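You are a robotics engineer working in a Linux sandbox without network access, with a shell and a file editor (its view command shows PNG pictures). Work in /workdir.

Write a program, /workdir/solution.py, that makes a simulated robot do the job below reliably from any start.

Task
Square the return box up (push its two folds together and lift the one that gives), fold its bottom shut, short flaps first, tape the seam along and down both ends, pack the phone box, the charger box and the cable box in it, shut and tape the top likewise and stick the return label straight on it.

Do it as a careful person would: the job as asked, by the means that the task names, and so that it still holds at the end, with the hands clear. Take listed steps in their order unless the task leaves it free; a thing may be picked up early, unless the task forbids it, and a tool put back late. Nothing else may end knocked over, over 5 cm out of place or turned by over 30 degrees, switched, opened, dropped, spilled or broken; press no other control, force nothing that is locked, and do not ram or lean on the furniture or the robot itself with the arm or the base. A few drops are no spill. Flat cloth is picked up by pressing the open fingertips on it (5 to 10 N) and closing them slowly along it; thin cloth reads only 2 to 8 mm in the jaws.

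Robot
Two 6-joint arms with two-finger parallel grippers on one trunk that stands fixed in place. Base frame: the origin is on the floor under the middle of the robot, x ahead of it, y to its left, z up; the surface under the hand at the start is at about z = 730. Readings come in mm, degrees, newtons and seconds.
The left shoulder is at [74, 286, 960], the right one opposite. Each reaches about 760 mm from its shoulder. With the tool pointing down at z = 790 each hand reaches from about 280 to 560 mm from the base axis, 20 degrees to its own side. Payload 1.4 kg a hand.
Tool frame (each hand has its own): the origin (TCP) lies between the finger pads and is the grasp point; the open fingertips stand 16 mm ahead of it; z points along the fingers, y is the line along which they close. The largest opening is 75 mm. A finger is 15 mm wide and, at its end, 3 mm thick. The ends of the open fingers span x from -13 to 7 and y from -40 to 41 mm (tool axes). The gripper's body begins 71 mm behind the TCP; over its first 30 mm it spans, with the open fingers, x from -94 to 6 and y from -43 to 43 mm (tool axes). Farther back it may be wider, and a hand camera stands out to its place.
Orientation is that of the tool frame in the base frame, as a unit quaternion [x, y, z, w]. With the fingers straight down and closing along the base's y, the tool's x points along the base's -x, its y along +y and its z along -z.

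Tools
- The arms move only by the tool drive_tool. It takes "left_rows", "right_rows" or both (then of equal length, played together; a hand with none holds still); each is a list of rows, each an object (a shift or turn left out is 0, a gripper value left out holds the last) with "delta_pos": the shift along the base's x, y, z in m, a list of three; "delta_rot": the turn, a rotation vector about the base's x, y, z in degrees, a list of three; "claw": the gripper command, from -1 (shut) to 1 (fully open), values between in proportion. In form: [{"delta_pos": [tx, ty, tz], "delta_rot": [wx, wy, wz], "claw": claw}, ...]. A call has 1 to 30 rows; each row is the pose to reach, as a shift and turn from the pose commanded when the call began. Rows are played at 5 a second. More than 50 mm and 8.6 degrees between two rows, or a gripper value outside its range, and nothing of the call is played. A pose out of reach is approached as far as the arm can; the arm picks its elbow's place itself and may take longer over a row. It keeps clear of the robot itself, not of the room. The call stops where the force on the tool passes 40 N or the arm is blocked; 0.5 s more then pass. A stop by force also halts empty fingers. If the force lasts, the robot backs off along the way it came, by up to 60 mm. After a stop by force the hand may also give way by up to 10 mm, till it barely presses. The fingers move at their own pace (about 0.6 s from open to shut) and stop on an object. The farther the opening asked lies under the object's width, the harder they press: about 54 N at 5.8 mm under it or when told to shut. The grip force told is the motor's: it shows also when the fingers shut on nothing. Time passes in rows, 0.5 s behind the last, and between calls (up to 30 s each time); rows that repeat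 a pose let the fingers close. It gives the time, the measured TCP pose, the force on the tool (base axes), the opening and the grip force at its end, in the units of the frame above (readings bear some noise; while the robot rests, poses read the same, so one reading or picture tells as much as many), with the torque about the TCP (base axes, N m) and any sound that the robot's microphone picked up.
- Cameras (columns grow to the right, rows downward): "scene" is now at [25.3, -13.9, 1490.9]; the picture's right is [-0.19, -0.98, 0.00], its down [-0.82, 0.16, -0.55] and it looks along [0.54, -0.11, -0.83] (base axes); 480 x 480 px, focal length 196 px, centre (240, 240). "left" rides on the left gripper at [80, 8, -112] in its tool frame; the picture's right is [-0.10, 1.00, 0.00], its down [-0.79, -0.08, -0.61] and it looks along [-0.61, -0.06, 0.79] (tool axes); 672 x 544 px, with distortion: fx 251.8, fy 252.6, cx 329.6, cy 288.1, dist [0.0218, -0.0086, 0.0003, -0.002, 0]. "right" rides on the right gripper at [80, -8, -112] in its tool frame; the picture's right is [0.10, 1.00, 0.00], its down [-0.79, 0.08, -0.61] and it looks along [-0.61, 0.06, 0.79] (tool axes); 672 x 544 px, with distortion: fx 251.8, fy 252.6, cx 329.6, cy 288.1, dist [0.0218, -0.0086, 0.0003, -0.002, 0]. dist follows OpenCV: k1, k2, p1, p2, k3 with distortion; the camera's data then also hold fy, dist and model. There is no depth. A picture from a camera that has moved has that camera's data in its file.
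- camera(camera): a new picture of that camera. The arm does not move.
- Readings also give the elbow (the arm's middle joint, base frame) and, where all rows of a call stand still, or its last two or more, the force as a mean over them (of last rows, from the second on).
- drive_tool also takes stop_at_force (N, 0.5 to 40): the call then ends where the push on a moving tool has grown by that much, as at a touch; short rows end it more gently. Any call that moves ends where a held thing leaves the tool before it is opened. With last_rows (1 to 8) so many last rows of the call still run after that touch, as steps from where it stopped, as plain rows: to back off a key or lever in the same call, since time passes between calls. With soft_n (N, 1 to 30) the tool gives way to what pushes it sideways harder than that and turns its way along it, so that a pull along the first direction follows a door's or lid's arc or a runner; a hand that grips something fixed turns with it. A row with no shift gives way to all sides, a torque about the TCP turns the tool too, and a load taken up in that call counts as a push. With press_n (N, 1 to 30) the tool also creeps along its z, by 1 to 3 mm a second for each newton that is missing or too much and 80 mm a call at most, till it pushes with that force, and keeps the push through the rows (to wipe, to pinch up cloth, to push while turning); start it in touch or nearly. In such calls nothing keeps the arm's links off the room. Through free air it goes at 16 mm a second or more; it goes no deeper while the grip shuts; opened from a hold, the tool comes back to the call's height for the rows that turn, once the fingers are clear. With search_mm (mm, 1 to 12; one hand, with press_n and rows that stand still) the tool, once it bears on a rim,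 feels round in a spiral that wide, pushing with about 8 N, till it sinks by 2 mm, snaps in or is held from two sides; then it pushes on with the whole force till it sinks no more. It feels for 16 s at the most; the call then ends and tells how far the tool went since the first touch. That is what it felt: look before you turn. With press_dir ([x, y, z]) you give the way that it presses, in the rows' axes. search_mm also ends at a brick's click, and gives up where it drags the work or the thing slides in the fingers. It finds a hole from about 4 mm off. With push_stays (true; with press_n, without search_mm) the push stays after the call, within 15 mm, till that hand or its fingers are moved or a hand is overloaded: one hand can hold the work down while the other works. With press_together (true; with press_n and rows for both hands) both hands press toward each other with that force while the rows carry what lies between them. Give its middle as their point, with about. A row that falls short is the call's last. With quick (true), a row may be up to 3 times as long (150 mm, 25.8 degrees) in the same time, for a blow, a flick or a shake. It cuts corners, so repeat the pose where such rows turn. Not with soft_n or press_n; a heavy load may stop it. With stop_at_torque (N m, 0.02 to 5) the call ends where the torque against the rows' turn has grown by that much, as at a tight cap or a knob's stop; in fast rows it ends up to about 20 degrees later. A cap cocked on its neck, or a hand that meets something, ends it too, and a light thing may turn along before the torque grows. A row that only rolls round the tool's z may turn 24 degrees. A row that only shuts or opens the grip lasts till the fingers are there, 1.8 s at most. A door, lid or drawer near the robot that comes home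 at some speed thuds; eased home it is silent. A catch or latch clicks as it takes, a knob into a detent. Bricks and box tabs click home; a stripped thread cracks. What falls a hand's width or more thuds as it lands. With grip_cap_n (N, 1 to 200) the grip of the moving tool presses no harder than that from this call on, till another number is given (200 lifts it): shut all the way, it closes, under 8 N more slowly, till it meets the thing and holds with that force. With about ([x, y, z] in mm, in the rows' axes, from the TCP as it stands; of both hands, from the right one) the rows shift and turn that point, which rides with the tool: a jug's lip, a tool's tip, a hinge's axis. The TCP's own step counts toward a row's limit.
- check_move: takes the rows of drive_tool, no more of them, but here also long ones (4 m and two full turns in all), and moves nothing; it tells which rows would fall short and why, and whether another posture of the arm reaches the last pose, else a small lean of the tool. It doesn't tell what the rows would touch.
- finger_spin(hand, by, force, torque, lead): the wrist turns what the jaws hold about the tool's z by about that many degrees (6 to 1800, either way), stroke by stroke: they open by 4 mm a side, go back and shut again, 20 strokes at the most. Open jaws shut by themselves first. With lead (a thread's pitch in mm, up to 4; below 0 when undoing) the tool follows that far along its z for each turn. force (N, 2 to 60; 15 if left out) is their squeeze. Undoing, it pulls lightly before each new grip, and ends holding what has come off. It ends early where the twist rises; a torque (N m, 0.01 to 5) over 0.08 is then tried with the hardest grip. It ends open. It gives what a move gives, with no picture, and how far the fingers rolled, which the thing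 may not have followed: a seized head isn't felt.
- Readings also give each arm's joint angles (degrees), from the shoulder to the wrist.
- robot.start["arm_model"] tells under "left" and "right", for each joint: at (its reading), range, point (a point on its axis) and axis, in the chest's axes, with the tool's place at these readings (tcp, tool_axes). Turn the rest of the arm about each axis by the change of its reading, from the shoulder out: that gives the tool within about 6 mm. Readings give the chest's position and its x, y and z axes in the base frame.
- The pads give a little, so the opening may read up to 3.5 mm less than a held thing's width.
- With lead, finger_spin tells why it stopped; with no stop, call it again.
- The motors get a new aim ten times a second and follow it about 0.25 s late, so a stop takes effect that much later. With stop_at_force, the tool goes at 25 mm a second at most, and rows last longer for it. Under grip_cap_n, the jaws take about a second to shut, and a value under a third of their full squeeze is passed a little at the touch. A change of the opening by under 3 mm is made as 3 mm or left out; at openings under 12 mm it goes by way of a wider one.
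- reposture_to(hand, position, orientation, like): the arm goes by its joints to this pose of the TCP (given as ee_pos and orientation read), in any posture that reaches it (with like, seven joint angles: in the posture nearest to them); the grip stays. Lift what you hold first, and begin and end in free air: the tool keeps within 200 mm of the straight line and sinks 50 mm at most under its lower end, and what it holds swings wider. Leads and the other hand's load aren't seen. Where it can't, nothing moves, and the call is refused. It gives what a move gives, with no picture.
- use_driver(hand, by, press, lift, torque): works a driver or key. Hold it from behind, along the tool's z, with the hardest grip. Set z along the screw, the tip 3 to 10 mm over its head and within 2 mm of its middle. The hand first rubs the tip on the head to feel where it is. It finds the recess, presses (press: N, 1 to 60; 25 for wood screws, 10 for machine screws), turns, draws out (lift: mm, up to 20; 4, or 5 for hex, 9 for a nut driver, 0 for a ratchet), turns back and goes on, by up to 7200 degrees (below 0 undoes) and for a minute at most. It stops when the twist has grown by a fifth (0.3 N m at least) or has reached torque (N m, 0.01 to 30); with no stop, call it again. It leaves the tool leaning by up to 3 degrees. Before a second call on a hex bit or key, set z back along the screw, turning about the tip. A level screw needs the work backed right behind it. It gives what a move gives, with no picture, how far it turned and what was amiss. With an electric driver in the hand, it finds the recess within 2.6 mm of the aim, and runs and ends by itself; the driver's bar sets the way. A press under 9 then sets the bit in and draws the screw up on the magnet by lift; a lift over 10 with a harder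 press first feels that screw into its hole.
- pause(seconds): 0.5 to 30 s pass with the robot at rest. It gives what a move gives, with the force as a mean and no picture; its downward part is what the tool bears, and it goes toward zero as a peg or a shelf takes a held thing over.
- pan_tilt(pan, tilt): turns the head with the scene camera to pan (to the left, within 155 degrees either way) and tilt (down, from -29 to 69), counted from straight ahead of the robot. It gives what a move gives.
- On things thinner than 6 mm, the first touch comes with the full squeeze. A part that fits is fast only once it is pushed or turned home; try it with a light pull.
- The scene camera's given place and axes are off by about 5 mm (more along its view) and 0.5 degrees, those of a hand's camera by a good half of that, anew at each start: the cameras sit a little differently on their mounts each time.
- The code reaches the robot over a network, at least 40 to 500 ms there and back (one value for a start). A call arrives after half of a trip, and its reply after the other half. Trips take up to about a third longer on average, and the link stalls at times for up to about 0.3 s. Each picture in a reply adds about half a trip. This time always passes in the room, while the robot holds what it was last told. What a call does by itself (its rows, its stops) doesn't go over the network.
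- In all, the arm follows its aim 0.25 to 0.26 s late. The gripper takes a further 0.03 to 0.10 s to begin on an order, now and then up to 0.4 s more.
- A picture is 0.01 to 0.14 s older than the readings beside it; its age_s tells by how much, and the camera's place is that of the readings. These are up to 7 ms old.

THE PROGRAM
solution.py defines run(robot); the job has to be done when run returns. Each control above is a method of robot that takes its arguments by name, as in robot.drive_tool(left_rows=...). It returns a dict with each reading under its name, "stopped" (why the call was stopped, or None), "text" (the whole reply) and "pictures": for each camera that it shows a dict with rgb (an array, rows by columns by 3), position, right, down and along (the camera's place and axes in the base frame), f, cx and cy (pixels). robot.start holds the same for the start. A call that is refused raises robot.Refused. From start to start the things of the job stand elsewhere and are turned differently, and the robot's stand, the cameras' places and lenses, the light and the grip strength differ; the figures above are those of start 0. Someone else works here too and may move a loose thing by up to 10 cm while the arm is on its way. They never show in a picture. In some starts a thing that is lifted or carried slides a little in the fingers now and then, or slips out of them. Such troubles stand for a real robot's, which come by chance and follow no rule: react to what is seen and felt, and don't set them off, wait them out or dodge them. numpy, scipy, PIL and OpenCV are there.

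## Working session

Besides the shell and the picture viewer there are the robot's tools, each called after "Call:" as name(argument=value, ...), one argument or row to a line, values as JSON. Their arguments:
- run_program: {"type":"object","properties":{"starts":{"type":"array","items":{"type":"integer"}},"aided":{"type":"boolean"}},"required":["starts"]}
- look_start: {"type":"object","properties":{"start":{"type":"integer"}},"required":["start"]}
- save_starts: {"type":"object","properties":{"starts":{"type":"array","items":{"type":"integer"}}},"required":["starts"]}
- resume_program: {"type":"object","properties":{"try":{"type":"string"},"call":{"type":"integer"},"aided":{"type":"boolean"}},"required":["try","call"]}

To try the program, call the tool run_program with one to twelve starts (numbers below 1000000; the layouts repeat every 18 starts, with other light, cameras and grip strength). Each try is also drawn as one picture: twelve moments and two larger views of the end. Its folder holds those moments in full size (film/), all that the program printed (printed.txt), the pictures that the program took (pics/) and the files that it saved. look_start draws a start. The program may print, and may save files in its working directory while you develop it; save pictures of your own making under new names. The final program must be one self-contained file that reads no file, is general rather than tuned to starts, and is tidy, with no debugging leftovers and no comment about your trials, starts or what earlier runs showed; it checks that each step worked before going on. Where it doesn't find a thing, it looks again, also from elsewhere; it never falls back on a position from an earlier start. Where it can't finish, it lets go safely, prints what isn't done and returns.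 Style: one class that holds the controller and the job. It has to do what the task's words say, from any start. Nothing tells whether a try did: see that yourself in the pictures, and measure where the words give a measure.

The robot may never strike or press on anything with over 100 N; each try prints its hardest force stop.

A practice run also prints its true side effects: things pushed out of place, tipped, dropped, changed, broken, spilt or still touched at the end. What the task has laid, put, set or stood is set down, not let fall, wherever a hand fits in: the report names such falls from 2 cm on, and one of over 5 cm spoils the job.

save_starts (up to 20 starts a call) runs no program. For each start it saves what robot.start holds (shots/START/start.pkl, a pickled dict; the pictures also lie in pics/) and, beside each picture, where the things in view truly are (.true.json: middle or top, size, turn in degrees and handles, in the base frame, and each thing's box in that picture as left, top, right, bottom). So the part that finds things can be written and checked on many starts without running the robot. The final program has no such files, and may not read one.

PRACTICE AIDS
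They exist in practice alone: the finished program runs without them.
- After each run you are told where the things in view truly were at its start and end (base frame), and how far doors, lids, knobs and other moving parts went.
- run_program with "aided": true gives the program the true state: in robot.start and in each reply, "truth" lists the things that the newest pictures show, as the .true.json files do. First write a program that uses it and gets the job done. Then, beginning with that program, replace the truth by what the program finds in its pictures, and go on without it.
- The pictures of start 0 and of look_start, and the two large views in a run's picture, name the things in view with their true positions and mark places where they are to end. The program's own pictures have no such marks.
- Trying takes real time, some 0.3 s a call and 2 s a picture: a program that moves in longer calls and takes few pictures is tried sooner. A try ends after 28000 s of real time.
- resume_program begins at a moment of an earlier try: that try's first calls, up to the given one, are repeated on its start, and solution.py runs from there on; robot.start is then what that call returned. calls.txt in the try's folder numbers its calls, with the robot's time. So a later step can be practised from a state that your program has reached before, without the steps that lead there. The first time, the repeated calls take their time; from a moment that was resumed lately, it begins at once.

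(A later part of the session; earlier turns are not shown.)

View /workdir/tmp/a.png

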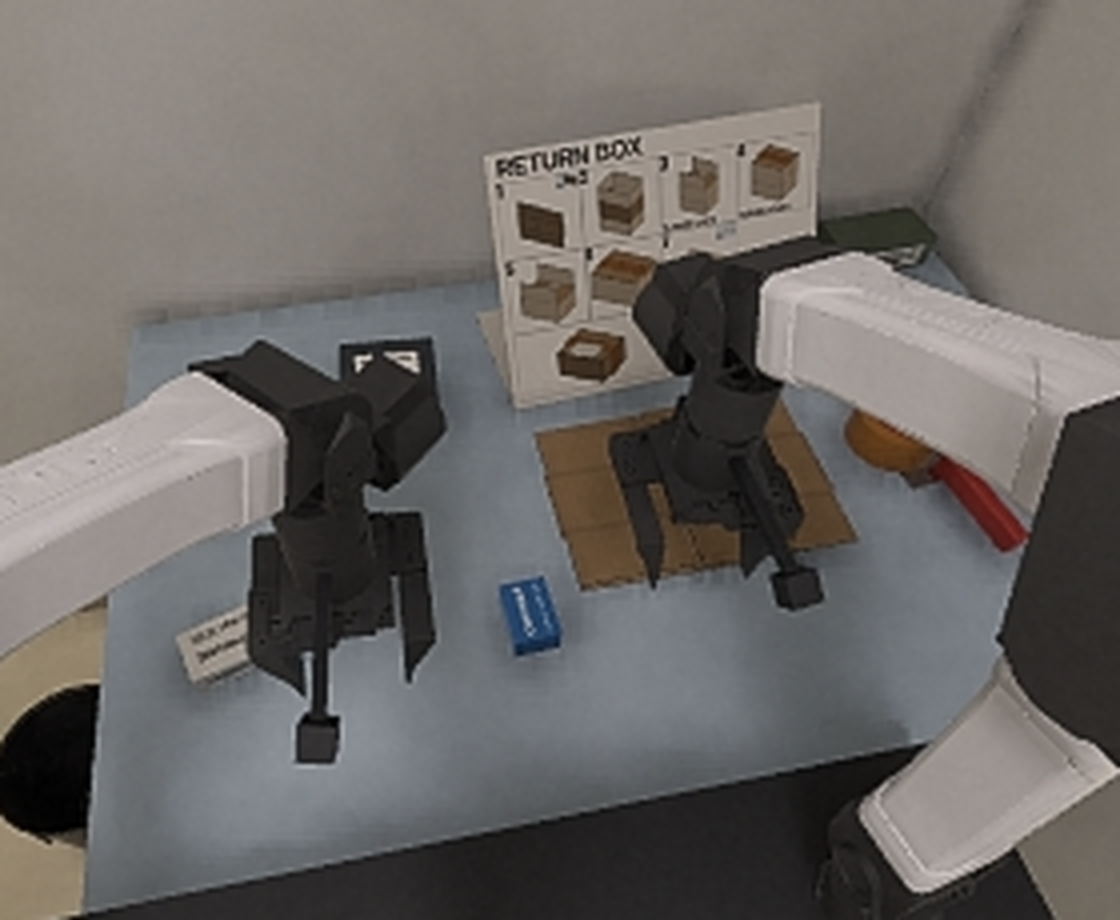

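View /workdir/tmp/b.png

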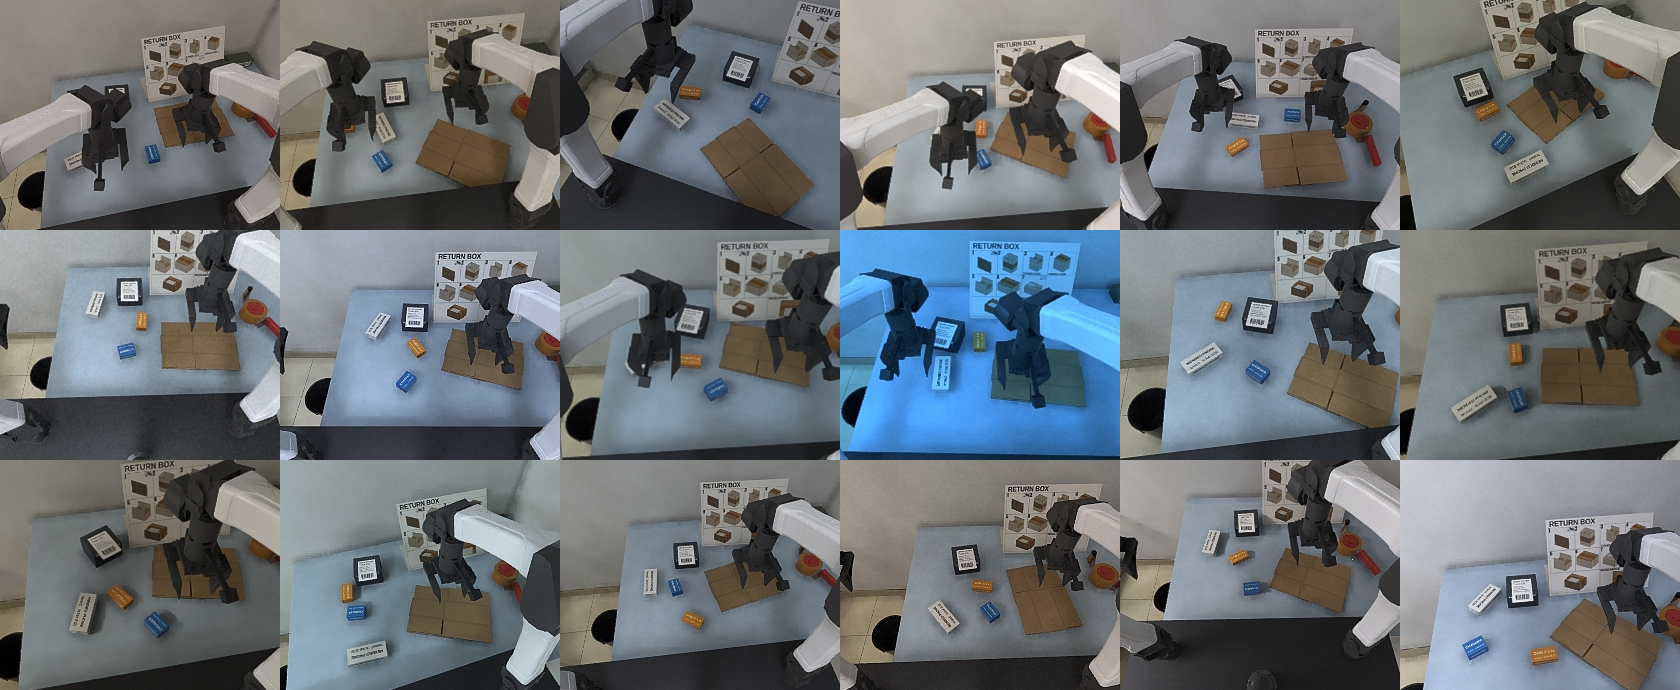

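```bash
cd /workdir; python3 -c "
import json,pickle
for i in range(18):
    T={}
    for c in ['scene','right','left']:
        d=json.load(open(f'shots/{i}/pics/000_{c}.true.json'))
        for t in d['things']: T[t['name']]=t
    s=pickle.load(open(f'shots/{i}/start.pkl','rb'))
    print('==',i, s['left_ee_pos'], s['right_ee_pos'], s['head pan, tilt'], s['chest position'], s['pictures']['scene']['f'], s['pictures']['left']['f'])
    for n,t in T.items():
        if 'flap' in n and n!='return box front bottom flap': continue
        print('   ',n,{k:v for k,v in t.items() if k in('centre','top','size','yaw','pivot','axis','now')})
"
```

```text
== 0 [270.4, 37.3, 946.1] [308.6, -246.8, 945.4] [-11.0, 56.4] [-0.0, 0.1, 960.0] 196.1 251.8
    phone box {'centre': [428.0, 156.0, 745.0], 'size': [138.0, 58.0, 30.0], 'yaw': 108.0}
    return box inside {'top': [496.0, -292.0, 803.0], 'size': [178.0, 128.0], 'yaw': -90.0}
    charger box {'centre': [393.0, -133.0, 747.0], 'size': [70.0, 50.0, 34.0], 'yaw': 3.0}
    cable box {'centre': [475.0, 35.0, 743.0], 'size': [85.0, 46.0, 26.0], 'yaw': -9.0}
    return label {'centre': [695.0, -27.0, 805.0], 'size': [76.0, 114.0, 0.0], 'yaw': -95.0}
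    return box front bottom flap {'centre': [455.0, -292.0, 732.0], 'axis': [0.0, 1.0, 0.0], 'pivot': [490.0, -292.0, 732.0], 'now': 0.0}
    return box left wall {'centre': [536.0, -267.0, 738.0], 'axis': [-1.0, 0.0, 0.0], 'pivot': [536.0, -337.0, 739.0], 'now': 2.0}
    return box back wall {'centre': [535.0, -432.0, 741.0], 'axis': [-1.0, 0.0, 0.0], 'pivot': [535.0, -527.0, 739.0], 'now': 178.0}
== 1 [309.9, 123.6, 975.7] [347.3, -189.4, 945.4] [-7.1, 60.1] [-0.1, 0.1, 960.0] 203.0 251.8
    return box {'centre': [358.0, -168.0, 732.0], 'size': [190.0, 91.0, 4.0], 'yaw': -122.0}
    phone box {'centre': [478.0, 89.0, 745.0], 'size': [138.0, 58.0, 30.0], 'yaw': -159.0}
    return box inside {'top': [325.0, -147.0, 803.0], 'size': [178.0, 128.0], 'yaw': -122.0}
    charger box {'centre': [328.0, 98.0, 747.0], 'size': [70.0, 50.0, 34.0], 'yaw': -152.0}
    cable box {'centre': [525.0, 236.0, 743.0], 'size': [85.0, 46.0, 26.0], 'yaw': -3.0}
    return label {'centre': [622.0, 25.0, 805.0], 'size': [76.0, 114.0, 0.0], 'yaw': -89.0}
    return box left wall {'centre': [371.0, -147.0, 738.0], 'axis': [-0.85, 0.53, 0.0], 'pivot': [334.0, -206.0, 739.0], 'now': 2.0}
    return box back wall {'centre': [283.0, -286.0, 741.0], 'axis': [-0.85, 0.53, 0.0], 'pivot': [233.0, -367.0, 739.0], 'now': 178.0}
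    return box front bottom flap {'centre': [289.0, -125.0, 732.0], 'axis': [0.53, 0.85, 0.0], 'pivot': [319.0, -144.0, 732.0], 'now': 0.0}
    label feeder {'centre': [648.0, 26.0, 767.0], 'size': [120.0, 118.0, 75.0], 'yaw': -89.0}
    red tape gun {'centre': [462.0, -545.0, 759.0], 'size': [307.0, 125.0, 58.0], 'yaw': -10.0}
== 2 [316.4, 237.2, 1022.2] [283.5, -430.6, 986.5] [19.4, 61.4] [-0.1, -0.1, 959.9] 229.1 251.8
    return box {'centre': [369.0, -13.0, 732.0], 'size': [190.0, 91.0, 4.0], 'yaw': -125.0}
    phone box {'centre': [421.0, 278.0, 745.0], 'size': [138.0, 58.0, 30.0], 'yaw': -112.0}
    return box inside {'top': [337.0, 10.0, 803.0], 'size': [178.0, 128.0], 'yaw': -125.0}
    charger box {'centre': [587.0, -27.0, 747.0], 'size': [70.0, 50.0, 34.0], 'yaw': -16.0}
    cable box {'centre': [544.0, 250.0, 743.0], 'size': [85.0, 46.0, 26.0], 'yaw': -77.0}
    return label {'centre': [682.0, 88.0, 805.0], 'size': [76.0, 114.0, 0.0], 'yaw': -92.0}
    return box front bottom flap {'centre': [303.0, 34.0, 732.0], 'axis': [0.58, 0.82, 0.0], 'pivot': [332.0, 14.0, 732.0], 'now': 0.0}
    red tape gun {'centre': [539.0, -512.0, 759.0], 'size': [307.0, 125.0, 58.0], 'yaw': 33.0}
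    return box left wall {'centre': [384.0, 8.0, 738.0], 'axis': [-0.82, 0.58, 0.0], 'pivot': [343.0, -49.0, 739.0], 'now': 2.0}
    return box right wall {'centre': [274.0, -148.0, 734.0], 'axis': [-0.82, 0.58, 0.0], 'pivot': [314.0, -90.0, 733.0], 'now': 2.0}
    return box back wall {'centre': [288.0, -127.0, 741.0], 'axis': [-0.82, 0.58, 0.0], 'pivot': [234.0, -205.0, 739.0], 'now': 178.0}
== 3 [270.5, 34.3, 946.4] [283.8, -175.4, 1023.9] [-4.4, 54.9] [-0.1, -0.0, 960.2] 204.2 251.8
    phone box {'centre': [564.0, 112.0, 745.0], 'size': [138.0, 58.0, 30.0], 'yaw': -26.0}
    return box inside {'top': [482.0, -200.0, 803.0], 'size': [178.0, 128.0], 'yaw': -119.0}
    charger box {'centre': [406.0, -47.0, 747.0], 'size': [70.0, 50.0, 34.0], 'yaw': -159.0}
    cable box {'centre': [563.0, -55.0, 743.0], 'size': [85.0, 46.0, 26.0], 'yaw': -8.0}
    return label {'centre': [701.0, -34.0, 805.0], 'size': [76.0, 114.0, 0.0], 'yaw': -94.0}
    return box front bottom flap {'centre': [445.0, -180.0, 732.0], 'axis': [0.48, 0.88, 0.0], 'pivot': [477.0, -197.0, 732.0], 'now': 0.0}
    return box back wall {'centre': [450.0, -342.0, 741.0], 'axis': [-0.88, 0.48, 0.0], 'pivot': [405.0, -426.0, 739.0], 'now': 178.0}
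    return box left wall {'centre': [529.0, -197.0, 738.0], 'axis': [-0.88, 0.48, 0.0], 'pivot': [495.0, -259.0, 739.0], 'now': 2.0}
== 4 [355.4, 173.2, 945.6] [357.5, -166.3, 945.6] [3.9, 59.3] [0.0, 0.1, 960.0] 194.8 251.8
    return box {'centre': [341.0, -73.0, 732.0], 'size': [190.0, 91.0, 4.0], 'yaw': -82.0}
    phone box {'centre': [506.0, 110.0, 745.0], 'size': [138.0, 58.0, 30.0], 'yaw': 86.0}
    return box inside {'top': [302.0, -79.0, 803.0], 'size': [178.0, 128.0], 'yaw': -82.0}
    charger box {'centre': [549.0, -111.0, 747.0], 'size': [70.0, 50.0, 34.0], 'yaw': -92.0}
    cable box {'centre': [376.0, 122.0, 743.0], 'size': [85.0, 46.0, 26.0], 'yaw': -51.0}
    return label {'centre': [632.0, 188.0, 805.0], 'size': [76.0, 114.0, 0.0], 'yaw': -57.0}
    return box back wall {'centre': [361.0, -211.0, 741.0], 'axis': [-0.99, -0.15, 0.0], 'pivot': [375.0, -305.0, 739.0], 'now': 178.0}
    return box left wall {'centre': [337.0, -48.0, 738.0], 'axis': [-0.99, -0.15, 0.0], 'pivot': [347.0, -117.0, 739.0], 'now': 2.0}
    return box front bottom flap {'centre': [260.0, -85.0, 732.0], 'axis': [-0.15, 0.99, 0.0], 'pivot': [296.0, -80.0, 732.0], 'now': 0.0}
    red tape gun {'centre': [473.0, -407.0, 759.0], 'size': [307.0, 125.0, 58.0], 'yaw': 5.0}
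    label feeder {'centre': [654.0, 203.0, 767.0], 'size': [120.0, 118.0, 75.0], 'yaw': -57.0}
== 5 [391.0, 415.7, 940.2] [307.2, -246.7, 968.7] [-24.0, 59.7] [-0.1, 0.1, 959.9] 234.4 251.8
    phone box {'centre': [298.0, -109.0, 745.0], 'size': [138.0, 58.0, 30.0], 'yaw': 94.0}
    return box inside {'top': [457.0, -273.0, 803.0], 'size': [178.0, 128.0], 'yaw': -72.0}
    charger box {'centre': [418.0, -69.0, 747.0], 'size': [70.0, 50.0, 34.0], 'yaw': -60.0}
    cable box {'centre': [571.0, -59.0, 743.0], 'size': [85.0, 46.0, 26.0], 'yaw': -82.0}
    return label {'centre': [655.0, -45.0, 805.0], 'size': [76.0, 114.0, 0.0], 'yaw': -90.0}
    return box front bottom flap {'centre': [417.0, -286.0, 732.0], 'axis': [-0.31, 0.95, 0.0], 'pivot': [451.0, -275.0, 732.0], 'now': 0.0}
    return box left wall {'centre': [487.0, -237.0, 738.0], 'axis': [-0.95, -0.31, 0.0], 'pivot': [509.0, -303.0, 739.0], 'now': 2.0}
    return box back wall {'centre': [538.0, -394.0, 741.0], 'axis': [-0.95, -0.31, 0.0], 'pivot': [568.0, -484.0, 739.0], 'now': 178.0}
== 6 [288.2, 423.2, 987.5] [336.4, -206.8, 980.6] [-2.1, 65.6] [-0.0, 0.0, 960.0] 191.1 251.8
    return box {'centre': [415.0, -201.0, 732.0], 'size': [190.0, 91.0, 4.0], 'yaw': -94.0}
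    phone box {'centre': [638.0, 191.0, 745.0], 'size': [138.0, 58.0, 30.0], 'yaw': -12.0}
    return box inside {'top': [376.0, -199.0, 804.0], 'size': [178.0, 128.0], 'yaw': -94.0}
    charger box {'centre': [382.0, 44.0, 747.0], 'size': [70.0, 50.0, 34.0], 'yaw': 104.0}
    cable box {'centre': [536.0, -25.0, 743.0], 'size': [85.0, 46.0, 26.0], 'yaw': -6.0}
    return label {'centre': [661.0, 28.0, 805.0], 'size': [76.0, 114.0, 0.0], 'yaw': -90.0}
    return box front bottom flap {'centre': [334.0, -196.0, 732.0], 'axis': [0.06, 1.0, 0.0], 'pivot': [370.0, -198.0, 732.0], 'now': 0.0}
    return box left wall {'centre': [417.0, -176.0, 738.0], 'axis': [-1.0, 0.06, 0.0], 'pivot': [412.0, -246.0, 739.0], 'now': 2.0}
    return box back wall {'centre': [406.0, -341.0, 741.0], 'axis': [-1.0, 0.06, 0.0], 'pivot': [400.0, -435.0, 739.0], 'now': 178.0}
== 7 [283.9, 427.3, 990.2] [339.9, -200.0, 945.1] [-0.2, 60.1] [0.0, -0.0, 960.0] 203.6 251.8
    return box {'centre': [505.0, -211.0, 732.0], 'size': [190.0, 91.0, 4.0], 'yaw': -106.0}
    phone box {'centre': [645.0, 193.0, 745.0], 'size': [138.0, 58.0, 30.0], 'yaw': 156.0}
    return box inside {'top': [467.0, -199.0, 803.0], 'size': [178.0, 128.0], 'yaw': -106.0}
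    charger box {'centre': [359.0, 53.0, 747.0], 'size': [70.0, 50.0, 34.0], 'yaw': -37.0}
    cable box {'centre': [525.0, 16.0, 743.0], 'size': [85.0, 46.0, 26.0], 'yaw': -146.0}
    return label {'centre': [647.0, 22.0, 805.0], 'size': [76.0, 114.0, 0.0], 'yaw': -92.0}
    return box front bottom flap {'centre': [427.0, -188.0, 732.0], 'axis': [0.28, 0.96, 0.0], 'pivot': [462.0, -198.0, 732.0], 'now': 0.0}
    return box left wall {'centre': [512.0, -187.0, 738.0], 'axis': [-0.96, 0.28, 0.0], 'pivot': [493.0, -254.0, 739.0], 'now': 2.0}
    return box back wall {'centre': [466.0, -345.0, 741.0], 'axis': [-0.96, 0.28, 0.0], 'pivot': [439.0, -436.0, 739.0], 'now': 178.0}
    label feeder {'centre': [673.0, 21.0, 767.0], 'size': [120.0, 118.0, 75.0], 'yaw': -92.0}
== 8 [327.3, 75.1, 945.2] [307.6, -246.7, 996.6] [-3.6, 56.6] [-0.1, 0.1, 960.1] 235.3 251.8
    phone box {'centre': [513.0, 165.0, 745.0], 'size': [138.0, 58.0, 30.0], 'yaw': 123.0}
    return box inside {'top': [519.0, -217.0, 803.0], 'size': [178.0, 128.0], 'yaw': -109.0}
    charger box {'centre': [379.0, -84.0, 747.0], 'size': [70.0, 50.0, 34.0], 'yaw': 116.0}
    cable box {'centre': [503.0, 0.0, 743.0], 'size': [85.0, 46.0, 26.0], 'yaw': -99.0}
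    return label {'centre': [650.0, -8.0, 805.0], 'size': [76.0, 114.0, 0.0], 'yaw': -107.0}
    return box front bottom flap {'centre': [480.0, -204.0, 732.0], 'axis': [0.32, 0.95, 0.0], 'pivot': [513.0, -215.0, 732.0], 'now': 0.0}
    return box back wall {'centre': [512.0, -362.0, 741.0], 'axis': [-0.95, 0.32, 0.0], 'pivot': [481.0, -452.0, 739.0], 'now': 178.0}
    return box left wall {'centre': [565.0, -206.0, 738.0], 'axis': [-0.95, 0.32, 0.0], 'pivot': [542.0, -272.0, 739.0], 'now': 2.0}
    label feeder {'centre': [674.0, -16.0, 767.0], 'size': [120.0, 118.0, 75.0], 'yaw': -107.0}
== 9 [347.8, 186.7, 945.4] [314.0, -104.6, 945.3] [0.9, 56.3] [-0.0, 0.2, 959.7] 235.4 251.8
    return box {'centre': [480.0, -131.0, 732.0], 'size': [190.0, 91.0, 4.0], 'yaw': -95.0}
    phone box {'centre': [460.0, 148.0, 745.0], 'size': [138.0, 58.0, 30.0], 'yaw': 1.0}
    return box inside {'top': [441.0, -127.0, 803.0], 'size': [178.0, 128.0], 'yaw': -95.0}
    charger box {'centre': [629.0, 312.0, 747.0], 'size': [70.0, 50.0, 34.0], 'yaw': -69.0}
    cable box {'centre': [613.0, 15.0, 743.0], 'size': [85.0, 46.0, 26.0], 'yaw': 1.0}
    return label {'centre': [598.0, 151.0, 805.0], 'size': [76.0, 114.0, 0.0], 'yaw': -103.0}
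    return box front bottom flap {'centre': [399.0, -123.0, 732.0], 'axis': [0.09, 1.0, 0.0], 'pivot': [435.0, -126.0, 732.0], 'now': 0.0}
    return box left wall {'centre': [483.0, -106.0, 738.0], 'axis': [-1.0, 0.09, 0.0], 'pivot': [476.0, -175.0, 739.0], 'now': 2.0}
    return box back wall {'centre': [467.0, -270.0, 741.0], 'axis': [-1.0, 0.09, 0.0], 'pivot': [459.0, -364.0, 739.0], 'now': 178.0}
    label feeder {'centre': [623.0, 145.0, 767.0], 'size': [120.0, 118.0, 75.0], 'yaw': -103.0}
== 10 [380.9, 437.2, 945.1] [312.8, -240.8, 974.3] [-6.3, 59.3] [0.0, 0.0, 959.9] 245.0 251.8
    phone box {'centre': [496.0, 140.0, 745.0], 'size': [138.0, 58.0, 30.0], 'yaw': -58.0}
    return box inside {'top': [352.0, -255.0, 803.0], 'size': [178.0, 128.0], 'yaw': -122.0}
    charger box {'centre': [420.0, -50.0, 747.0], 'size': [70.0, 50.0, 34.0], 'yaw': -134.0}
    cable box {'centre': [717.0, 56.0, 743.0], 'size': [85.0, 46.0, 26.0], 'yaw': 158.0}
    return label {'centre': [626.0, -78.0, 805.0], 'size': [76.0, 114.0, 0.0], 'yaw': -107.0}
    return box front bottom flap {'centre': [317.0, -233.0, 732.0], 'axis': [0.53, 0.85, 0.0], 'pivot': [347.0, -252.0, 732.0], 'now': 0.0}
    return box left wall {'centre': [399.0, -254.0, 738.0], 'axis': [-0.85, 0.53, 0.0], 'pivot': [362.0, -314.0, 739.0], 'now': 2.0}
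    return box back wall {'centre': [311.0, -394.0, 741.0], 'axis': [-0.85, 0.53, 0.0], 'pivot': [261.0, -475.0, 739.0], 'now': 178.0}
    label feeder {'centre': [651.0, -86.0, 767.0], 'size': [120.0, 118.0, 75.0], 'yaw': -107.0}
== 11 [281.9, 433.7, 989.5] [322.3, -228.2, 990.7] [-6.1, 56.1] [-0.0, -0.0, 960.0] 239.8 251.8
    return box {'centre': [456.0, -160.0, 732.0], 'size': [190.0, 91.0, 4.0], 'yaw': -98.0}
    phone box {'centre': [369.0, 164.0, 745.0], 'size': [138.0, 58.0, 30.0], 'yaw': -58.0}
    return box inside {'top': [417.0, -155.0, 803.0], 'size': [178.0, 128.0], 'yaw': -98.0}
    charger box {'centre': [367.0, 25.0, 747.0], 'size': [70.0, 50.0, 34.0], 'yaw': -164.0}
    cable box {'centre': [557.0, 23.0, 743.0], 'size': [85.0, 46.0, 26.0], 'yaw': 1.0}
    return label {'centre': [681.0, 8.0, 805.0], 'size': [76.0, 114.0, 0.0], 'yaw': -88.0}
    return box front bottom flap {'centre': [376.0, -149.0, 732.0], 'axis': [0.13, 0.99, 0.0], 'pivot': [411.0, -154.0, 732.0], 'now': 0.0}
    return box back wall {'centre': [438.0, -299.0, 741.0], 'axis': [-0.99, 0.13, 0.0], 'pivot': [425.0, -393.0, 739.0], 'now': 178.0}
    return box left wall {'centre': [460.0, -135.0, 738.0], 'axis': [-0.99, 0.13, 0.0], 'pivot': [450.0, -204.0, 739.0], 'now': 2.0}
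== 12 [380.4, 444.5, 939.6] [279.0, -184.0, 1014.2] [-9.6, 59.0] [0.0, -0.0, 960.2] 245.6 251.8
    return box {'centre': [530.0, -245.0, 732.0], 'size': [190.0, 91.0, 4.0], 'yaw': -103.0}
    phone box {'centre': [406.0, 109.0, 745.0], 'size': [138.0, 58.0, 30.0], 'yaw': 163.0}
    return box inside {'top': [492.0, -236.0, 803.0], 'size': [178.0, 128.0], 'yaw': -103.0}
    charger box {'centre': [324.0, -121.0, 747.0], 'size': [70.0, 50.0, 34.0], 'yaw': 32.0}
    cable box {'centre': [449.0, -18.0, 743.0], 'size': [85.0, 46.0, 26.0], 'yaw': 35.0}
    return label {'centre': [642.0, 12.0, 805.0], 'size': [76.0, 114.0, 0.0], 'yaw': -65.0}
    return box front bottom flap {'centre': [451.0, -227.0, 732.0], 'axis': [0.22, 0.98, 0.0], 'pivot': [486.0, -234.0, 732.0], 'now': 0.0}
    return box left wall {'centre': [536.0, -220.0, 738.0], 'axis': [-0.98, 0.22, 0.0], 'pivot': [520.0, -288.0, 739.0], 'now': 2.0}
    return box back wall {'centre': [499.0, -381.0, 741.0], 'axis': [-0.98, 0.22, 0.0], 'pivot': [478.0, -474.0, 739.0], 'now': 178.0}
== 13 [284.4, 427.5, 999.3] [330.4, -215.6, 979.6] [-17.8, 54.0] [0.1, 0.1, 960.0] 208.2 251.8
    return box {'centre': [439.0, -209.0, 732.0], 'size': [190.0, 91.0, 4.0], 'yaw': -116.0}
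    phone box {'centre': [330.0, 81.0, 745.0], 'size': [138.0, 58.0, 30.0], 'yaw': 86.0}
    return box inside {'top': [404.0, -192.0, 803.0], 'size': [178.0, 128.0], 'yaw': -116.0}
    charger box {'centre': [511.0, 97.0, 747.0], 'size': [70.0, 50.0, 34.0], 'yaw': 78.0}
    cable box {'centre': [626.0, 123.0, 743.0], 'size': [85.0, 46.0, 26.0], 'yaw': 175.0}
    return label {'centre': [676.0, 16.0, 805.0], 'size': [76.0, 114.0, 0.0], 'yaw': -96.0}
    return box front bottom flap {'centre': [367.0, -173.0, 732.0], 'axis': [0.44, 0.9, 0.0], 'pivot': [399.0, -189.0, 732.0], 'now': 0.0}
    return box back wall {'centre': [377.0, -335.0, 741.0], 'axis': [-0.9, 0.44, 0.0], 'pivot': [335.0, -420.0, 739.0], 'now': 178.0}
    return box left wall {'centre': [451.0, -187.0, 738.0], 'axis': [-0.9, 0.44, 0.0], 'pivot': [420.0, -250.0, 739.0], 'now': 2.0}
== 14 [291.5, 419.1, 998.2] [327.5, -219.7, 976.2] [-6.4, 59.4] [-0.1, 0.0, 959.9] 186.9 251.8
    return box {'centre': [478.0, -205.0, 732.0], 'size': [190.0, 91.0, 4.0], 'yaw': -77.0}
    phone box {'centre': [526.0, 166.0, 745.0], 'size': [138.0, 58.0, 30.0], 'yaw': 179.0}
    return box inside {'top': [440.0, -214.0, 803.0], 'size': [178.0, 128.0], 'yaw': -77.0}
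    charger box {'centre': [485.0, 54.0, 747.0], 'size': [70.0, 50.0, 34.0], 'yaw': 13.0}
    cable box {'centre': [318.0, -13.0, 743.0], 'size': [85.0, 46.0, 26.0], 'yaw': -121.0}
    return label {'centre': [625.0, -10.0, 805.0], 'size': [76.0, 114.0, 0.0], 'yaw': -90.0}
    return box front bottom flap {'centre': [399.0, -223.0, 732.0], 'axis': [-0.22, 0.98, 0.0], 'pivot': [434.0, -215.0, 732.0], 'now': 0.0}
    return box left wall {'centre': [473.0, -181.0, 738.0], 'axis': [-0.98, -0.22, 0.0], 'pivot': [488.0, -249.0, 739.0], 'now': 2.0}
    return box back wall {'centre': [509.0, -342.0, 741.0], 'axis': [-0.98, -0.22, 0.0], 'pivot': [530.0, -434.0, 739.0], 'now': 178.0}
    label feeder {'centre': [651.0, -10.0, 767.0], 'size': [120.0, 118.0, 75.0], 'yaw': -90.0}
== 15 [374.7, 451.1, 944.4] [376.1, -247.2, 945.4] [-1.5, 58.7] [0.1, 0.2, 960.2] 200.6 251.8
    phone box {'centre': [358.0, 136.0, 745.0], 'size': [138.0, 58.0, 30.0], 'yaw': 39.0}
    return box inside {'top': [514.0, -229.0, 803.0], 'size': [178.0, 128.0], 'yaw': -172.0}
    charger box {'centre': [371.0, -51.0, 747.0], 'size': [70.0, 50.0, 34.0], 'yaw': -147.0}
    cable box {'centre': [502.0, -25.0, 743.0], 'size': [85.0, 46.0, 26.0], 'yaw': -99.0}
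    return label {'centre': [607.0, 43.0, 805.0], 'size': [76.0, 114.0, 0.0], 'yaw': -82.0}
    return box back wall {'centre': [381.0, -287.0, 741.0], 'axis': [-0.14, 0.99, 0.0], 'pivot': [287.0, -300.0, 739.0], 'now': 178.0}
    return box front bottom flap {'centre': [508.0, -187.0, 732.0], 'axis': [0.99, 0.14, 0.0], 'pivot': [513.0, -223.0, 732.0], 'now': 0.0}
    return box left wall {'centre': [544.0, -264.0, 738.0], 'axis': [-0.14, 0.99, 0.0], 'pivot': [475.0, -274.0, 739.0], 'now': 2.0}
    red tape gun {'centre': [502.0, -595.0, 759.0], 'size': [307.0, 125.0, 58.0], 'yaw': 35.0}
    label feeder {'centre': [633.0, 46.0, 767.0], 'size': [120.0, 118.0, 75.0], 'yaw': -82.0}
    box leaflet {'centre': [795.0, -344.0, 863.0], 'size': [420.0, 193.0, 265.0], 'yaw': -90.0}
== 16 [275.5, 442.3, 978.4] [301.2, -145.0, 1009.8] [-0.8, 67.4] [0.0, 0.2, 959.9] 179.9 251.8
    return box {'centre': [408.0, -171.0, 732.0], 'size': [190.0, 91.0, 4.0], 'yaw': -113.0}
    phone box {'centre': [578.0, 235.0, 745.0], 'size': [138.0, 58.0, 30.0], 'yaw': 169.0}
    return box inside {'top': [372.0, -155.0, 803.0], 'size': [178.0, 128.0], 'yaw': -113.0}
    charger box {'centre': [325.0, 37.0, 747.0], 'size': [70.0, 50.0, 34.0], 'yaw': 95.0}
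    cable box {'centre': [493.0, 99.0, 743.0], 'size': [85.0, 46.0, 26.0], 'yaw': -61.0}
    return label {'centre': [649.0, 60.0, 805.0], 'size': [76.0, 114.0, 0.0], 'yaw': -87.0}
    return box front bottom flap {'centre': [334.0, -139.0, 732.0], 'axis': [0.39, 0.92, 0.0], 'pivot': [366.0, -153.0, 732.0], 'now': 0.0}
    return box left wall {'centre': [418.0, -148.0, 738.0], 'axis': [-0.92, 0.39, 0.0], 'pivot': [391.0, -212.0, 739.0], 'now': 2.0}
    return box back wall {'centre': [353.0, -299.0, 741.0], 'axis': [-0.92, 0.39, 0.0], 'pivot': [316.0, -387.0, 739.0], 'now': 178.0}
    red tape gun {'centre': [514.0, -455.0, 759.0], 'size': [307.0, 125.0, 58.0], 'yaw': 24.0}
== 17 [291.7, 415.9, 971.8] [357.3, -280.6, 945.4] [-8.1, 47.7] [-0.1, 0.1, 960.1] 245.0 251.8
    return box {'centre': [497.0, -252.0, 732.0], 'size': [190.0, 91.0, 4.0], 'yaw': -138.0}
    phone box {'centre': [686.0, 121.0, 745.0], 'size': [138.0, 58.0, 30.0], 'yaw': 141.0}
    return box inside {'top': [470.0, -223.0, 803.0], 'size': [178.0, 128.0], 'yaw': -138.0}
    charger box {'centre': [473.0, 154.0, 747.0], 'size': [70.0, 50.0, 34.0], 'yaw': -66.0}
    cable box {'centre': [412.0, -73.0, 743.0], 'size': [85.0, 46.0, 26.0], 'yaw': -89.0}
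    return label {'centre': [660.0, -27.0, 805.0], 'size': [76.0, 114.0, 0.0], 'yaw': -92.0}
    return box back wall {'centre': [393.0, -347.0, 741.0], 'axis': [-0.67, 0.74, 0.0], 'pivot': [323.0, -411.0, 739.0], 'now': 178.0}
    return box front bottom flap {'centre': [442.0, -192.0, 732.0], 'axis': [0.74, 0.67, 0.0], 'pivot': [466.0, -219.0, 732.0], 'now': 0.0}
    return box left wall {'centre': [515.0, -235.0, 738.0], 'axis': [-0.67, 0.74, 0.0], 'pivot': [464.0, -283.0, 739.0], 'now': 2.0}
    red tape gun {'centre': [429.0, -562.0, 759.0], 'size': [307.0, 125.0, 58.0], 'yaw': -5.0}
    box leaflet {'centre': [766.0, -350.0, 863.0], 'size': [420.0, 193.0, 265.0], 'yaw': -91.0}
```

Call:
look_start(
  start=6,
)

```text
time: 0.0
left_ee_pos: [288.2, 423.2, 987.5]
left_orientation: [-0.001, 1.0, 0.005, 0.001]
left_contact_force: [0.2, -0.1, 0.5]
left_torque: [0.02, 0.0, 0.01]
left_gripper_width: 75.1
left_gripper_force: 0.1
left_joint angles: [-24.2, 5.5, 0.0, 97.1, 77.1, 90.5, -24.1]
left_elbow: [101.0, 318.0, 1222.8]
right_ee_pos: [336.4, -206.8, 980.6]
right_orientation: [0.0, 1.0, 0.003, 0.002]
right_contact_force: [0.0, 0.2, 0.6]
right_torque: [-0.03, 0.01, 0.0]
right_gripper_width: 75.1
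right_gripper_force: 0.2
right_joint angles: [16.1, 13.3, 0.0, 89.7, 76.8, 89.7, 16.1]
right_elbow: [137.0, -278.0, 1216.8]
chest position: [-0.0, 0.0, 960.0]
chest axes: [[1.0, -0.0004, 0.0], [0.0004, 1.0, 0.0], [0.0, 0.0, 1.0]]
head pan, tilt: [-2.1, 65.6]
pictures: runs/002_start6/pics/000_scene.png, runs/002_start6/pics/000_right.png, runs/002_start6/pics/000_left.png
```

View /workdir/runs/002_start6/pics/000_scene.png

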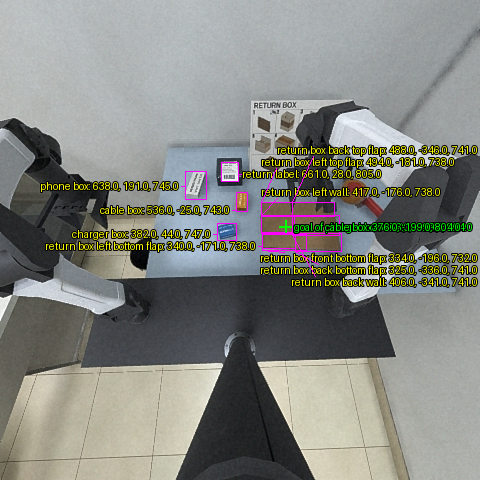

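View /workdir/shots/6/pics/000_right.png

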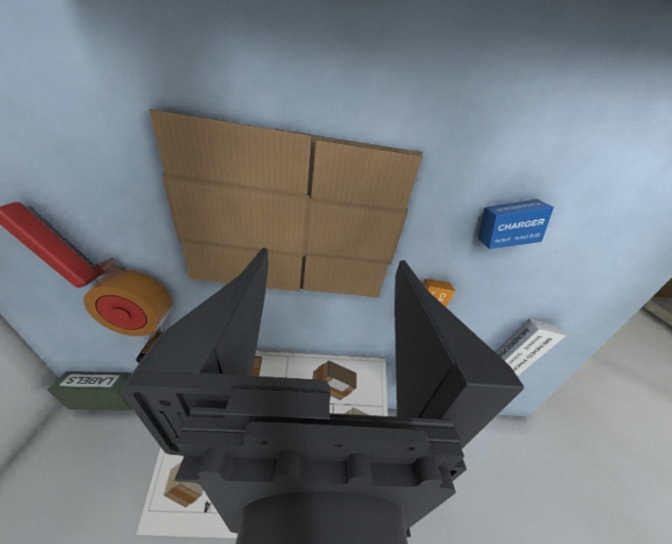

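```bash
mkdir -p /workdir/dev; cd /workdir/dev; cat > kin.py <<'EOF'
import numpy as np, pickle
from scipy.spatial.transform import Rotation as Rot
def rot(axis,deg):
    a=np.asarray(axis,float); return Rot.from_rotvec(a/np.linalg.norm(a)*np.radians(deg)).as_matrix()
def zero_model(m):
    at=np.array(m['at']); P=np.array(m['point'],float); A=np.array(m['axis'],float)
    tcp=np.array(m['tcp'],float); T=np.array(m['tool_axes'],float).T
    q0=np.array([0,0,0,90,90,90,0.])
    R=np.eye(3); t=np.zeros(3); P2=[];A2=[]
    for i in range(7):
        P2.append(R@P[i]+t); A2.append(R@A[i])
        if i==2: continue
        Ri=rot(A[i],q0[i]-at[i]); ti=P[i]-Ri@P[i]
        t=R@ti+t; R=R@Ri
    return np.array(P2),np.array(A2),R@tcp+t,R@T
if __name__=='__main__':
    np.set_printoptions(precision=3,suppress=True)
    for s in (0,5,9):
        st=pickle.load(open(f'/workdir/shots/{s}/start.pkl','rb'))
        for h in ('left','right'):
            print(s,h); 
            for x in zero_model(st['arm_model'][h]): print(x.round(3).tolist())
EOF
python3 kin.py
```

```text
0 left
[[60.0, 300.0, -40.9], [80.014, 299.936, 0.0], [80.014, 299.936, 0.0], [80.003, 300.013, 264.044], [324.979, 299.976, 323.94], [364.478, 299.988, 250.032], [324.975, 299.979, 214.638]]
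[[0.0, 0.0, -1.0], [0.0, 1.0, 0.0], [0.0, 0.0, 0.0], [0.0, 1.0, -0.0], [0.0, 1.0, -0.0], [1.0, -0.0, 0.0], [-0.0, 0.0, 1.0]]
[281.063, 299.971, 83.673]
[[-1.0, 0.0, 0.0], [0.0, 1.0, -0.0], [-0.0, -0.0, -1.0]]
0 right
[[60.0, -300.0, -40.9], [80.026, -300.019, 0.0], [80.026, -300.019, 0.0], [79.978, -299.977, 264.032], [324.959, -299.96, 323.978], [364.544, -300.042, 249.995], [325.007, -300.021, 214.678]]
[[0.0, 0.0, 1.0], [0.0, 1.0, 0.0], [0.0, 0.0, 0.0], [0.0, 1.0, -0.0], [0.0, 1.0, -0.0], [-1.0, 0.0, -0.0], [0.0, -0.0, -1.0]]
[280.973, -299.996, 83.689]
[[-1.0, 0.0, 0.0], [0.0, 1.0, -0.0], [-0.0, -0.0, -1.0]]
5 left
[[60.0, 300.0, -40.9], [79.961, 299.98, -0.0], [79.961, 299.98, 0.0], [79.973, 299.967, 264.006], [324.998, 299.948, 323.972], [364.543, 299.995, 250.024], [324.981, 299.974, 214.771]]
[[0.0, 0.0, -1.0], [0.0, 1.0, 0.0], [0.0, 0.0, 0.0], [0.0, 1.0, -0.0], [0.0, 1.0, -0.0], [1.0, -0.0, -0.0], [0.0, 0.0, 1.0]]
[281.014, 300.036, 83.686]
[[-1.0, 0.0, -0.0], [0.0, 1.0, -0.0], [-0.0, -0.0, -1.0]]
5 right
[[60.0, -300.0, -40.9], [80.026, -299.959, 0.0], [80.026, -299.959, 0.0], [79.962, -299.957, 264.01], [325.009, -300.038, 324.013], [364.547, -300.065, 250.02], [324.966, -299.99, 214.712]]
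[[0.0, 0.0, 1.0], [0.0, 1.0, 0.0], [0.0, 0.0, 0.0], [0.0, 1.0, -0.0], [0.0, 1.0, 0.0], [-1.0, 0.0, 0.0], [-0.0, -0.0, -1.0]]
[280.995, -299.986, 83.667]
[[-1.0, 0.0, -0.0], [0.0, 1.0, -0.0], [0.0, -0.0, -1.0]]
9 left
[[60.0, 300.0, -40.9], [79.954, 299.984, -0.0], [79.954, 299.984, -0.0], [80.0, 300.004, 264.045], [325.021, 299.978, 324.006], [364.562, 300.039, 250.026], [325.0, 300.043, 214.704]]
[[0.0, 0.0, -1.0], [-0.0, 1.0, 0.0], [0.0, 0.0, 0.0], [-0.0, 1.0, -0.0], [-0.0, 1.0, -0.0], [1.0, 0.0, 0.0], [-0.0, -0.0, 1.0]]
[280.999, 299.952, 83.7]
[[-1.0, 0.0, 0.0], [0.0, 1.0, 0.0], [-0.0, -0.0, -1.0]]
9 right
[[60.0, -300.0, -40.9], [79.997, -299.947, 0.0], [79.997, -299.947, 0.0], [80.029, -300.025, 263.986], [325.03, -300.017, 323.969], [364.537, -299.981, 250.014], [325.009, -299.961, 214.754]]
[[0.0, 0.0, 1.0], [-0.0, 1.0, 0.0], [0.0, 0.0, 0.0], [-0.0, 1.0, 0.0], [-0.0, 1.0, 0.0], [-1.0, -0.0, 0.0], [0.0, -0.0, -1.0]]
[281.058, -299.993, 83.68]
[[-1.0, -0.0, 0.0], [-0.0, 1.0, -0.0], [-0.0, -0.0, -1.0]]
```

```bash
cd /workdir/dev; cat > base.py <<'EOF'
import numpy as np
import cv2
from scipy.spatial.transform import Rotation as Rot

np.set_printoptions(precision=2, suppress=True, linewidth=170)
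HANDS = ("left", "right")
X, Y, Z = np.eye(3)
LIM = np.array([[-148, 173], [-88, 118], [2, 175], [-88, 88], [2, 178], [-118, 118]], float)


def unit(v):
    v = np.asarray(v, float)
    return v / np.linalg.norm(v)


def rot(axis, deg):
    return Rot.from_rotvec(unit(axis) * np.radians(deg)).as_matrix()


def rotvec(R):
    return np.degrees(Rot.from_matrix(R).as_rotvec())


def frame(z, x):
    z = unit(z)
    x = unit(np.asarray(x, float) - np.dot(x, z) * z)
    return np.column_stack([x, np.cross(z, x), z])


DOWN = frame(-Z, -X)


def ik(hand, p, R):
    """joint angles (6) as read, or None"""
    s = 1.0 if hand == "left" else -1.0
    w = np.asarray(p, float) - 166.3 * R[:, 2] - 44.0 * R[:, 0] - [60.0, 300.0 * s, 960.0]
    az = np.arctan2(w[1], w[0])
    e = np.array([np.cos(az), np.sin(az), 0.0])
    n = np.cross(Z, e)
    z = R[:, 2]
    side = np.arcsin(np.clip(z @ n, -1, 1))
    pitch = np.arctan2(z @ e, z[2])
    if pitch < -np.pi / 4:
        pitch += 2 * np.pi
    r = w @ e - 20.0 - 74.0 * np.sin(pitch)
    h = w[2] - 74.0 * np.cos(pitch)
    a, b = 264.0, np.hypot(245.0, 60.0)
    c = (r * r + h * h - a * a - b * b) / (2 * a * b)
    if abs(c) > 1:
        return None
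    bend = np.arccos(c)
    q2 = np.arctan2(r, h) - np.arctan2(b * np.sin(bend), a + b * np.cos(bend))
    q3 = bend + np.arctan2(60.0, 245.0)
    a6 = np.cos(pitch) * e - np.sin(pitch) * Z
    roll = np.arctan2(np.cross(a6, R[:, 0]) @ z, a6 @ R[:, 0])
    return np.degrees([-s * az, q2, q3, pitch - q2 - q3, np.pi / 2 + s * side, -s * roll])


def margin(hand, p, R):
    q = ik(hand, p, R)
    if q is None:
        return -99.0
    m = np.minimum(q - LIM[:, 0], LIM[:, 1] - q)
    m[2] = min(m[2], q[2] - 20)
    return m.min()


def fk_points(hand, q):
    s = 1.0 if hand == "left" else -1.0
    q = np.radians(q)
    az = -s * q[0]
    e = np.array([np.cos(az), np.sin(az), 0.0])
    n = np.cross(Z, e)
    d = lambda t: np.sin(t) * e + np.cos(t) * Z
    sh = np.array([60.0, 300.0 * s, 960.0]) + 20 * e
    el = sh + 264 * d(q[1])
    w5 = el + 245 * d(q[1] + q[2]) + 60 * d(q[1] + q[2] - np.pi / 2)
    pitch = q[1] + q[2] + q[3]
    w = w5 + 74 * d(pitch)
    side = s * (q[4] - np.pi / 2)
    z = np.cos(side) * d(pitch) + np.sin(side) * n
    x = rot(z, np.degrees(-s * q[5])) @ d(pitch + np.pi / 2)
    return sh, el, w5, w, w + 166.3 * z + 44 * x, frame(z, x)
EOF
python3 -c "
from base import *
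import pickle
for s in range(0,18,3):
    st=pickle.load(open(f'/workdir/shots/{s}/start.pkl','rb'))
    for h in HANDS:
        R=Rot.from_quat(st[h+'_orientation']).as_matrix()
        q=ik(h,st[h+'_ee_pos'],R)
        print(h,q,st[h+'_joint angles'], fk_points(h,q)[4]-st[h+'_ee_pos'])
# check sign of joint 5 with PoE
from kin import *
st=pickle.load(open(f'/workdir/shots/0/start.pkl','rb'))
for h in HANDS:
    m=st['arm_model'][h]; q=np.array([20,30,0,100,20,60,35.])
    R=np.eye(3);t=np.zeros(3)
    for i in range(7):
        if i==2: continue
        Ri=rot(m['axis'][i],q[i]-m['at'][i]); P=np.array(m['point'][i]); t=R@(P-Ri@P)+t; R=R@Ri
    p=R@m['tcp']+t+[0,0,960]; RR=R@np.array(m['tool_axes']).T
    print(h,ik(h,p,RR))
"
```

```text
left [45.87 20.64 87.8  71.23 89.84 45.64] [45.8, 20.6, 0.0, 87.8, 71.2, 89.8, 45.6] [ 0. -0.  0.]
right [ 10.38   5.97 106.17  67.76  90.13  10.38] [10.4, 6.0, 0.0, 106.2, 67.7, 90.2, 10.4] [0. 0. 0.]
left [46.06 21.04 87.2  71.35 89.6  45.95] [46.0, 21.1, 0.0, 87.2, 71.3, 89.6, 45.9] [ 0. -0.  0.]
right [24.82  5.56 88.73 85.47 89.74 24.7 ] [24.8, 5.6, 0.0, 88.7, 85.5, 89.7, 24.7] [-0. -0.  0.]
left [-24.1    5.48  97.13  77.06  90.48 -23.99] [-24.2, 5.5, 0.0, 97.1, 77.1, 90.5, -24.1] [-0. -0. -0.]
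right [16.09 13.17 89.68 76.84 89.73 16.09] [16.1, 13.3, 0.0, 89.7, 76.8, 89.7, 16.1] [-0. -0. -0.]
left [18.66 17.34 92.39 70.02 89.6  18.67] [18.7, 17.3, 0.0, 92.4, 70.0, 89.6, 18.7] [ 0.  0. -0.]
right [33.21 19.82 89.29 71.91 89.88 33.09] [33.2, 19.8, 0.0, 89.3, 71.9, 89.9, 33.1] [ 0.  0. -0.]
left [-21.44  27.15  80.06  72.83  90.51 -21.21] [-21.5, 27.1, 0.0, 80.1, 72.8, 90.5, -21.3] [0. 0. 0.]
right [23.61  3.36 93.31 82.93 89.67 23.61] [23.7, 3.5, 0.0, 93.2, 83.0, 89.7, 23.6] [ 0.  0. -0.]
left [-22.61  25.65  81.05  72.56  90.56 -22.5 ] [-22.7, 25.7, 0.0, 81.1, 72.6, 90.6, -22.5] [0. 0. 0.]
right [ 8.43 20.57 88.07 71.39 90.23  8.55] [8.4, 20.6, 0.0, 88.0, 71.4, 90.2, 8.5] [ 0.  0. -0.]
left [ 20.    29.99 100.    20.    60.    34.99]
right [ 20.    29.98 100.01  20.    60.01  35.01]
```

```bash
cd /workdir/dev; cat > ctl0.py <<'EOF'

class Ctl:
    def __init__(self, robot):
        self.robot = robot
        self.now = robot.start
        self.cmd = {h: self.pose(h) for h in HANDS}

    def pose(self, h):
        return np.array(self.now[h + "_ee_pos"], float), Rot.from_quat(self.now[h + "_orientation"]).as_matrix()

    def force(self, h):
        return np.array(self.now[h + "_contact_force"], float)

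    def play(self, paths, **kw):
        """paths: hand -> list of (p, R, claw or None)"""
        n = max(len(v) for v in paths.values())
        paths = {h: v + [v[-1]] * (n - len(v)) for h, v in paths.items()}
        for i in range(0, n, 30):
            args = {}
            for h, v in paths.items():
                p0, R0 = self.cmd[h]
                rows = []
                for p, R, c in v[i:i + 30]:
                    row = {"delta_pos": ((p - p0) / 1000).tolist(), "delta_rot": rotvec(R @ R0.T).tolist()}
                    if c is not None:
                        row["claw"] = float(c)
                    rows.append(row)
                args[h + "_rows"] = rows
            self.now = self.robot.drive_tool(**args, **kw)
            for h, v in paths.items():
                self.cmd[h] = v[i:i + 30][-1][:2]
            if self.now["stopped"]:
                print("STOPPED", self.now["text"])
                for h in paths:
                    self.cmd[h] = self.pose(h)
                return False
        return True

    def line(self, start, p, R=None, claw=None, step=40.0, turn=7.0, n=1):
        p0, R0 = start[:2]
        p = np.asarray(p, float)
        R = R0 if R is None else R
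        w = rotvec(R @ R0.T)
        n = max(n, int(np.ceil(max(np.linalg.norm(p - p0) / step, np.linalg.norm(w) / turn))))
        return [(p0 + (p - p0) * k / n, Rot.from_rotvec(np.radians(w) * k / n).as_matrix() @ R0, claw) for k in range(1, n + 1)]

    def go(self, h, p, R=None, claw=None, step=40.0, turn=7.0, n=1, **kw):
        return self.play({h: self.line(self.cmd[h], p, R, claw, step, turn, n)}, **kw)

    def jump(self, h, p, R):
        self.now = self.robot.reposture_to(hand=h, position=np.asarray(p, float).tolist(), orientation=Rot.from_matrix(R).as_quat().tolist())
        self.cmd[h] = (np.asarray(p, float), R)

    def show(self, tag, hands=HANDS):
        for h in hands:
            p, R = self.pose(h)
            print(tag, "t=%.1f" % self.now["time"], h, "p", p, "err", p - self.cmd[h][0], rotvec(R @ self.cmd[h][1].T), "F", self.force(h), "w", self.now[h + "_gripper_width"])
EOF
cat > e1.py <<'EOF'

def run(robot):
    c = Ctl(robot)
    def look(h, cam, target, up=Z, off=12):
        d = unit(np.array(target, float) - cam)
        R = frame(d, -np.asarray(up, float))
        R = R @ rot(Y, off)
        p = np.array(cam, float) - R @ [80, 8 if h == "left" else -8, -112]
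        print("look", h, p, ik(h, p, R), margin(h, p, R))
        try:
            c.jump(h, p, R)
        except robot.Refused as e:
            print("refused", e); return
        c.show("at", [h])
        r = robot.camera(camera=h)
        print(r["text"]); print(r.keys())
    c.go("right", [330, -330, 1000], DOWN)
    print(c.now["text"], c.now.keys(), list(c.now["pictures"]))
    look("right", [450, -300, 950], [790, -300, 880])
    look("right", [540, -370, 950], [790, -370, 910])
    look("right", [540, -200, 950], [790, -200, 910])
    look("right", [400, -500, 960], [470, -520, 750], up=X)
    look("left", [480, 120, 950], [660, 28, 800])
    look("left", [600, 250, 900], [660, 28, 800])
    robot.camera(camera="scene")
EOF
cat base.py ctl0.py e1.py > ../solution.py; cd ..; python3 -c "
import json
for c in ['scene','right','left']:
    for t in json.load(open(f'shots/6/pics/000_{c}.true.json'))['things']:
        if 'box' not in t['name']: print(t)
"
```

```text
{'name': 'return label', 'centre': [661.0, 28.0, 805.0], 'size': [76.0, 114.0, 0.0], 'yaw': -90.0, 'tilt': 0, 'foot_top_z': [804.0, 806.0], 'box': [221, 162, 238, 181]}
{'name': 'return label', 'centre': [661.0, 28.0, 805.0], 'size': [76.0, 114.0, 0.0], 'yaw': -90.0, 'tilt': 0, 'foot_top_z': [804.0, 806.0]}
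{'name': 'return label', 'centre': [661.0, 28.0, 805.0], 'size': [76.0, 114.0, 0.0], 'yaw': -90.0, 'tilt': 0, 'foot_top_z': [804.0, 806.0], 'box': [116, 381, 164, 416]}
```

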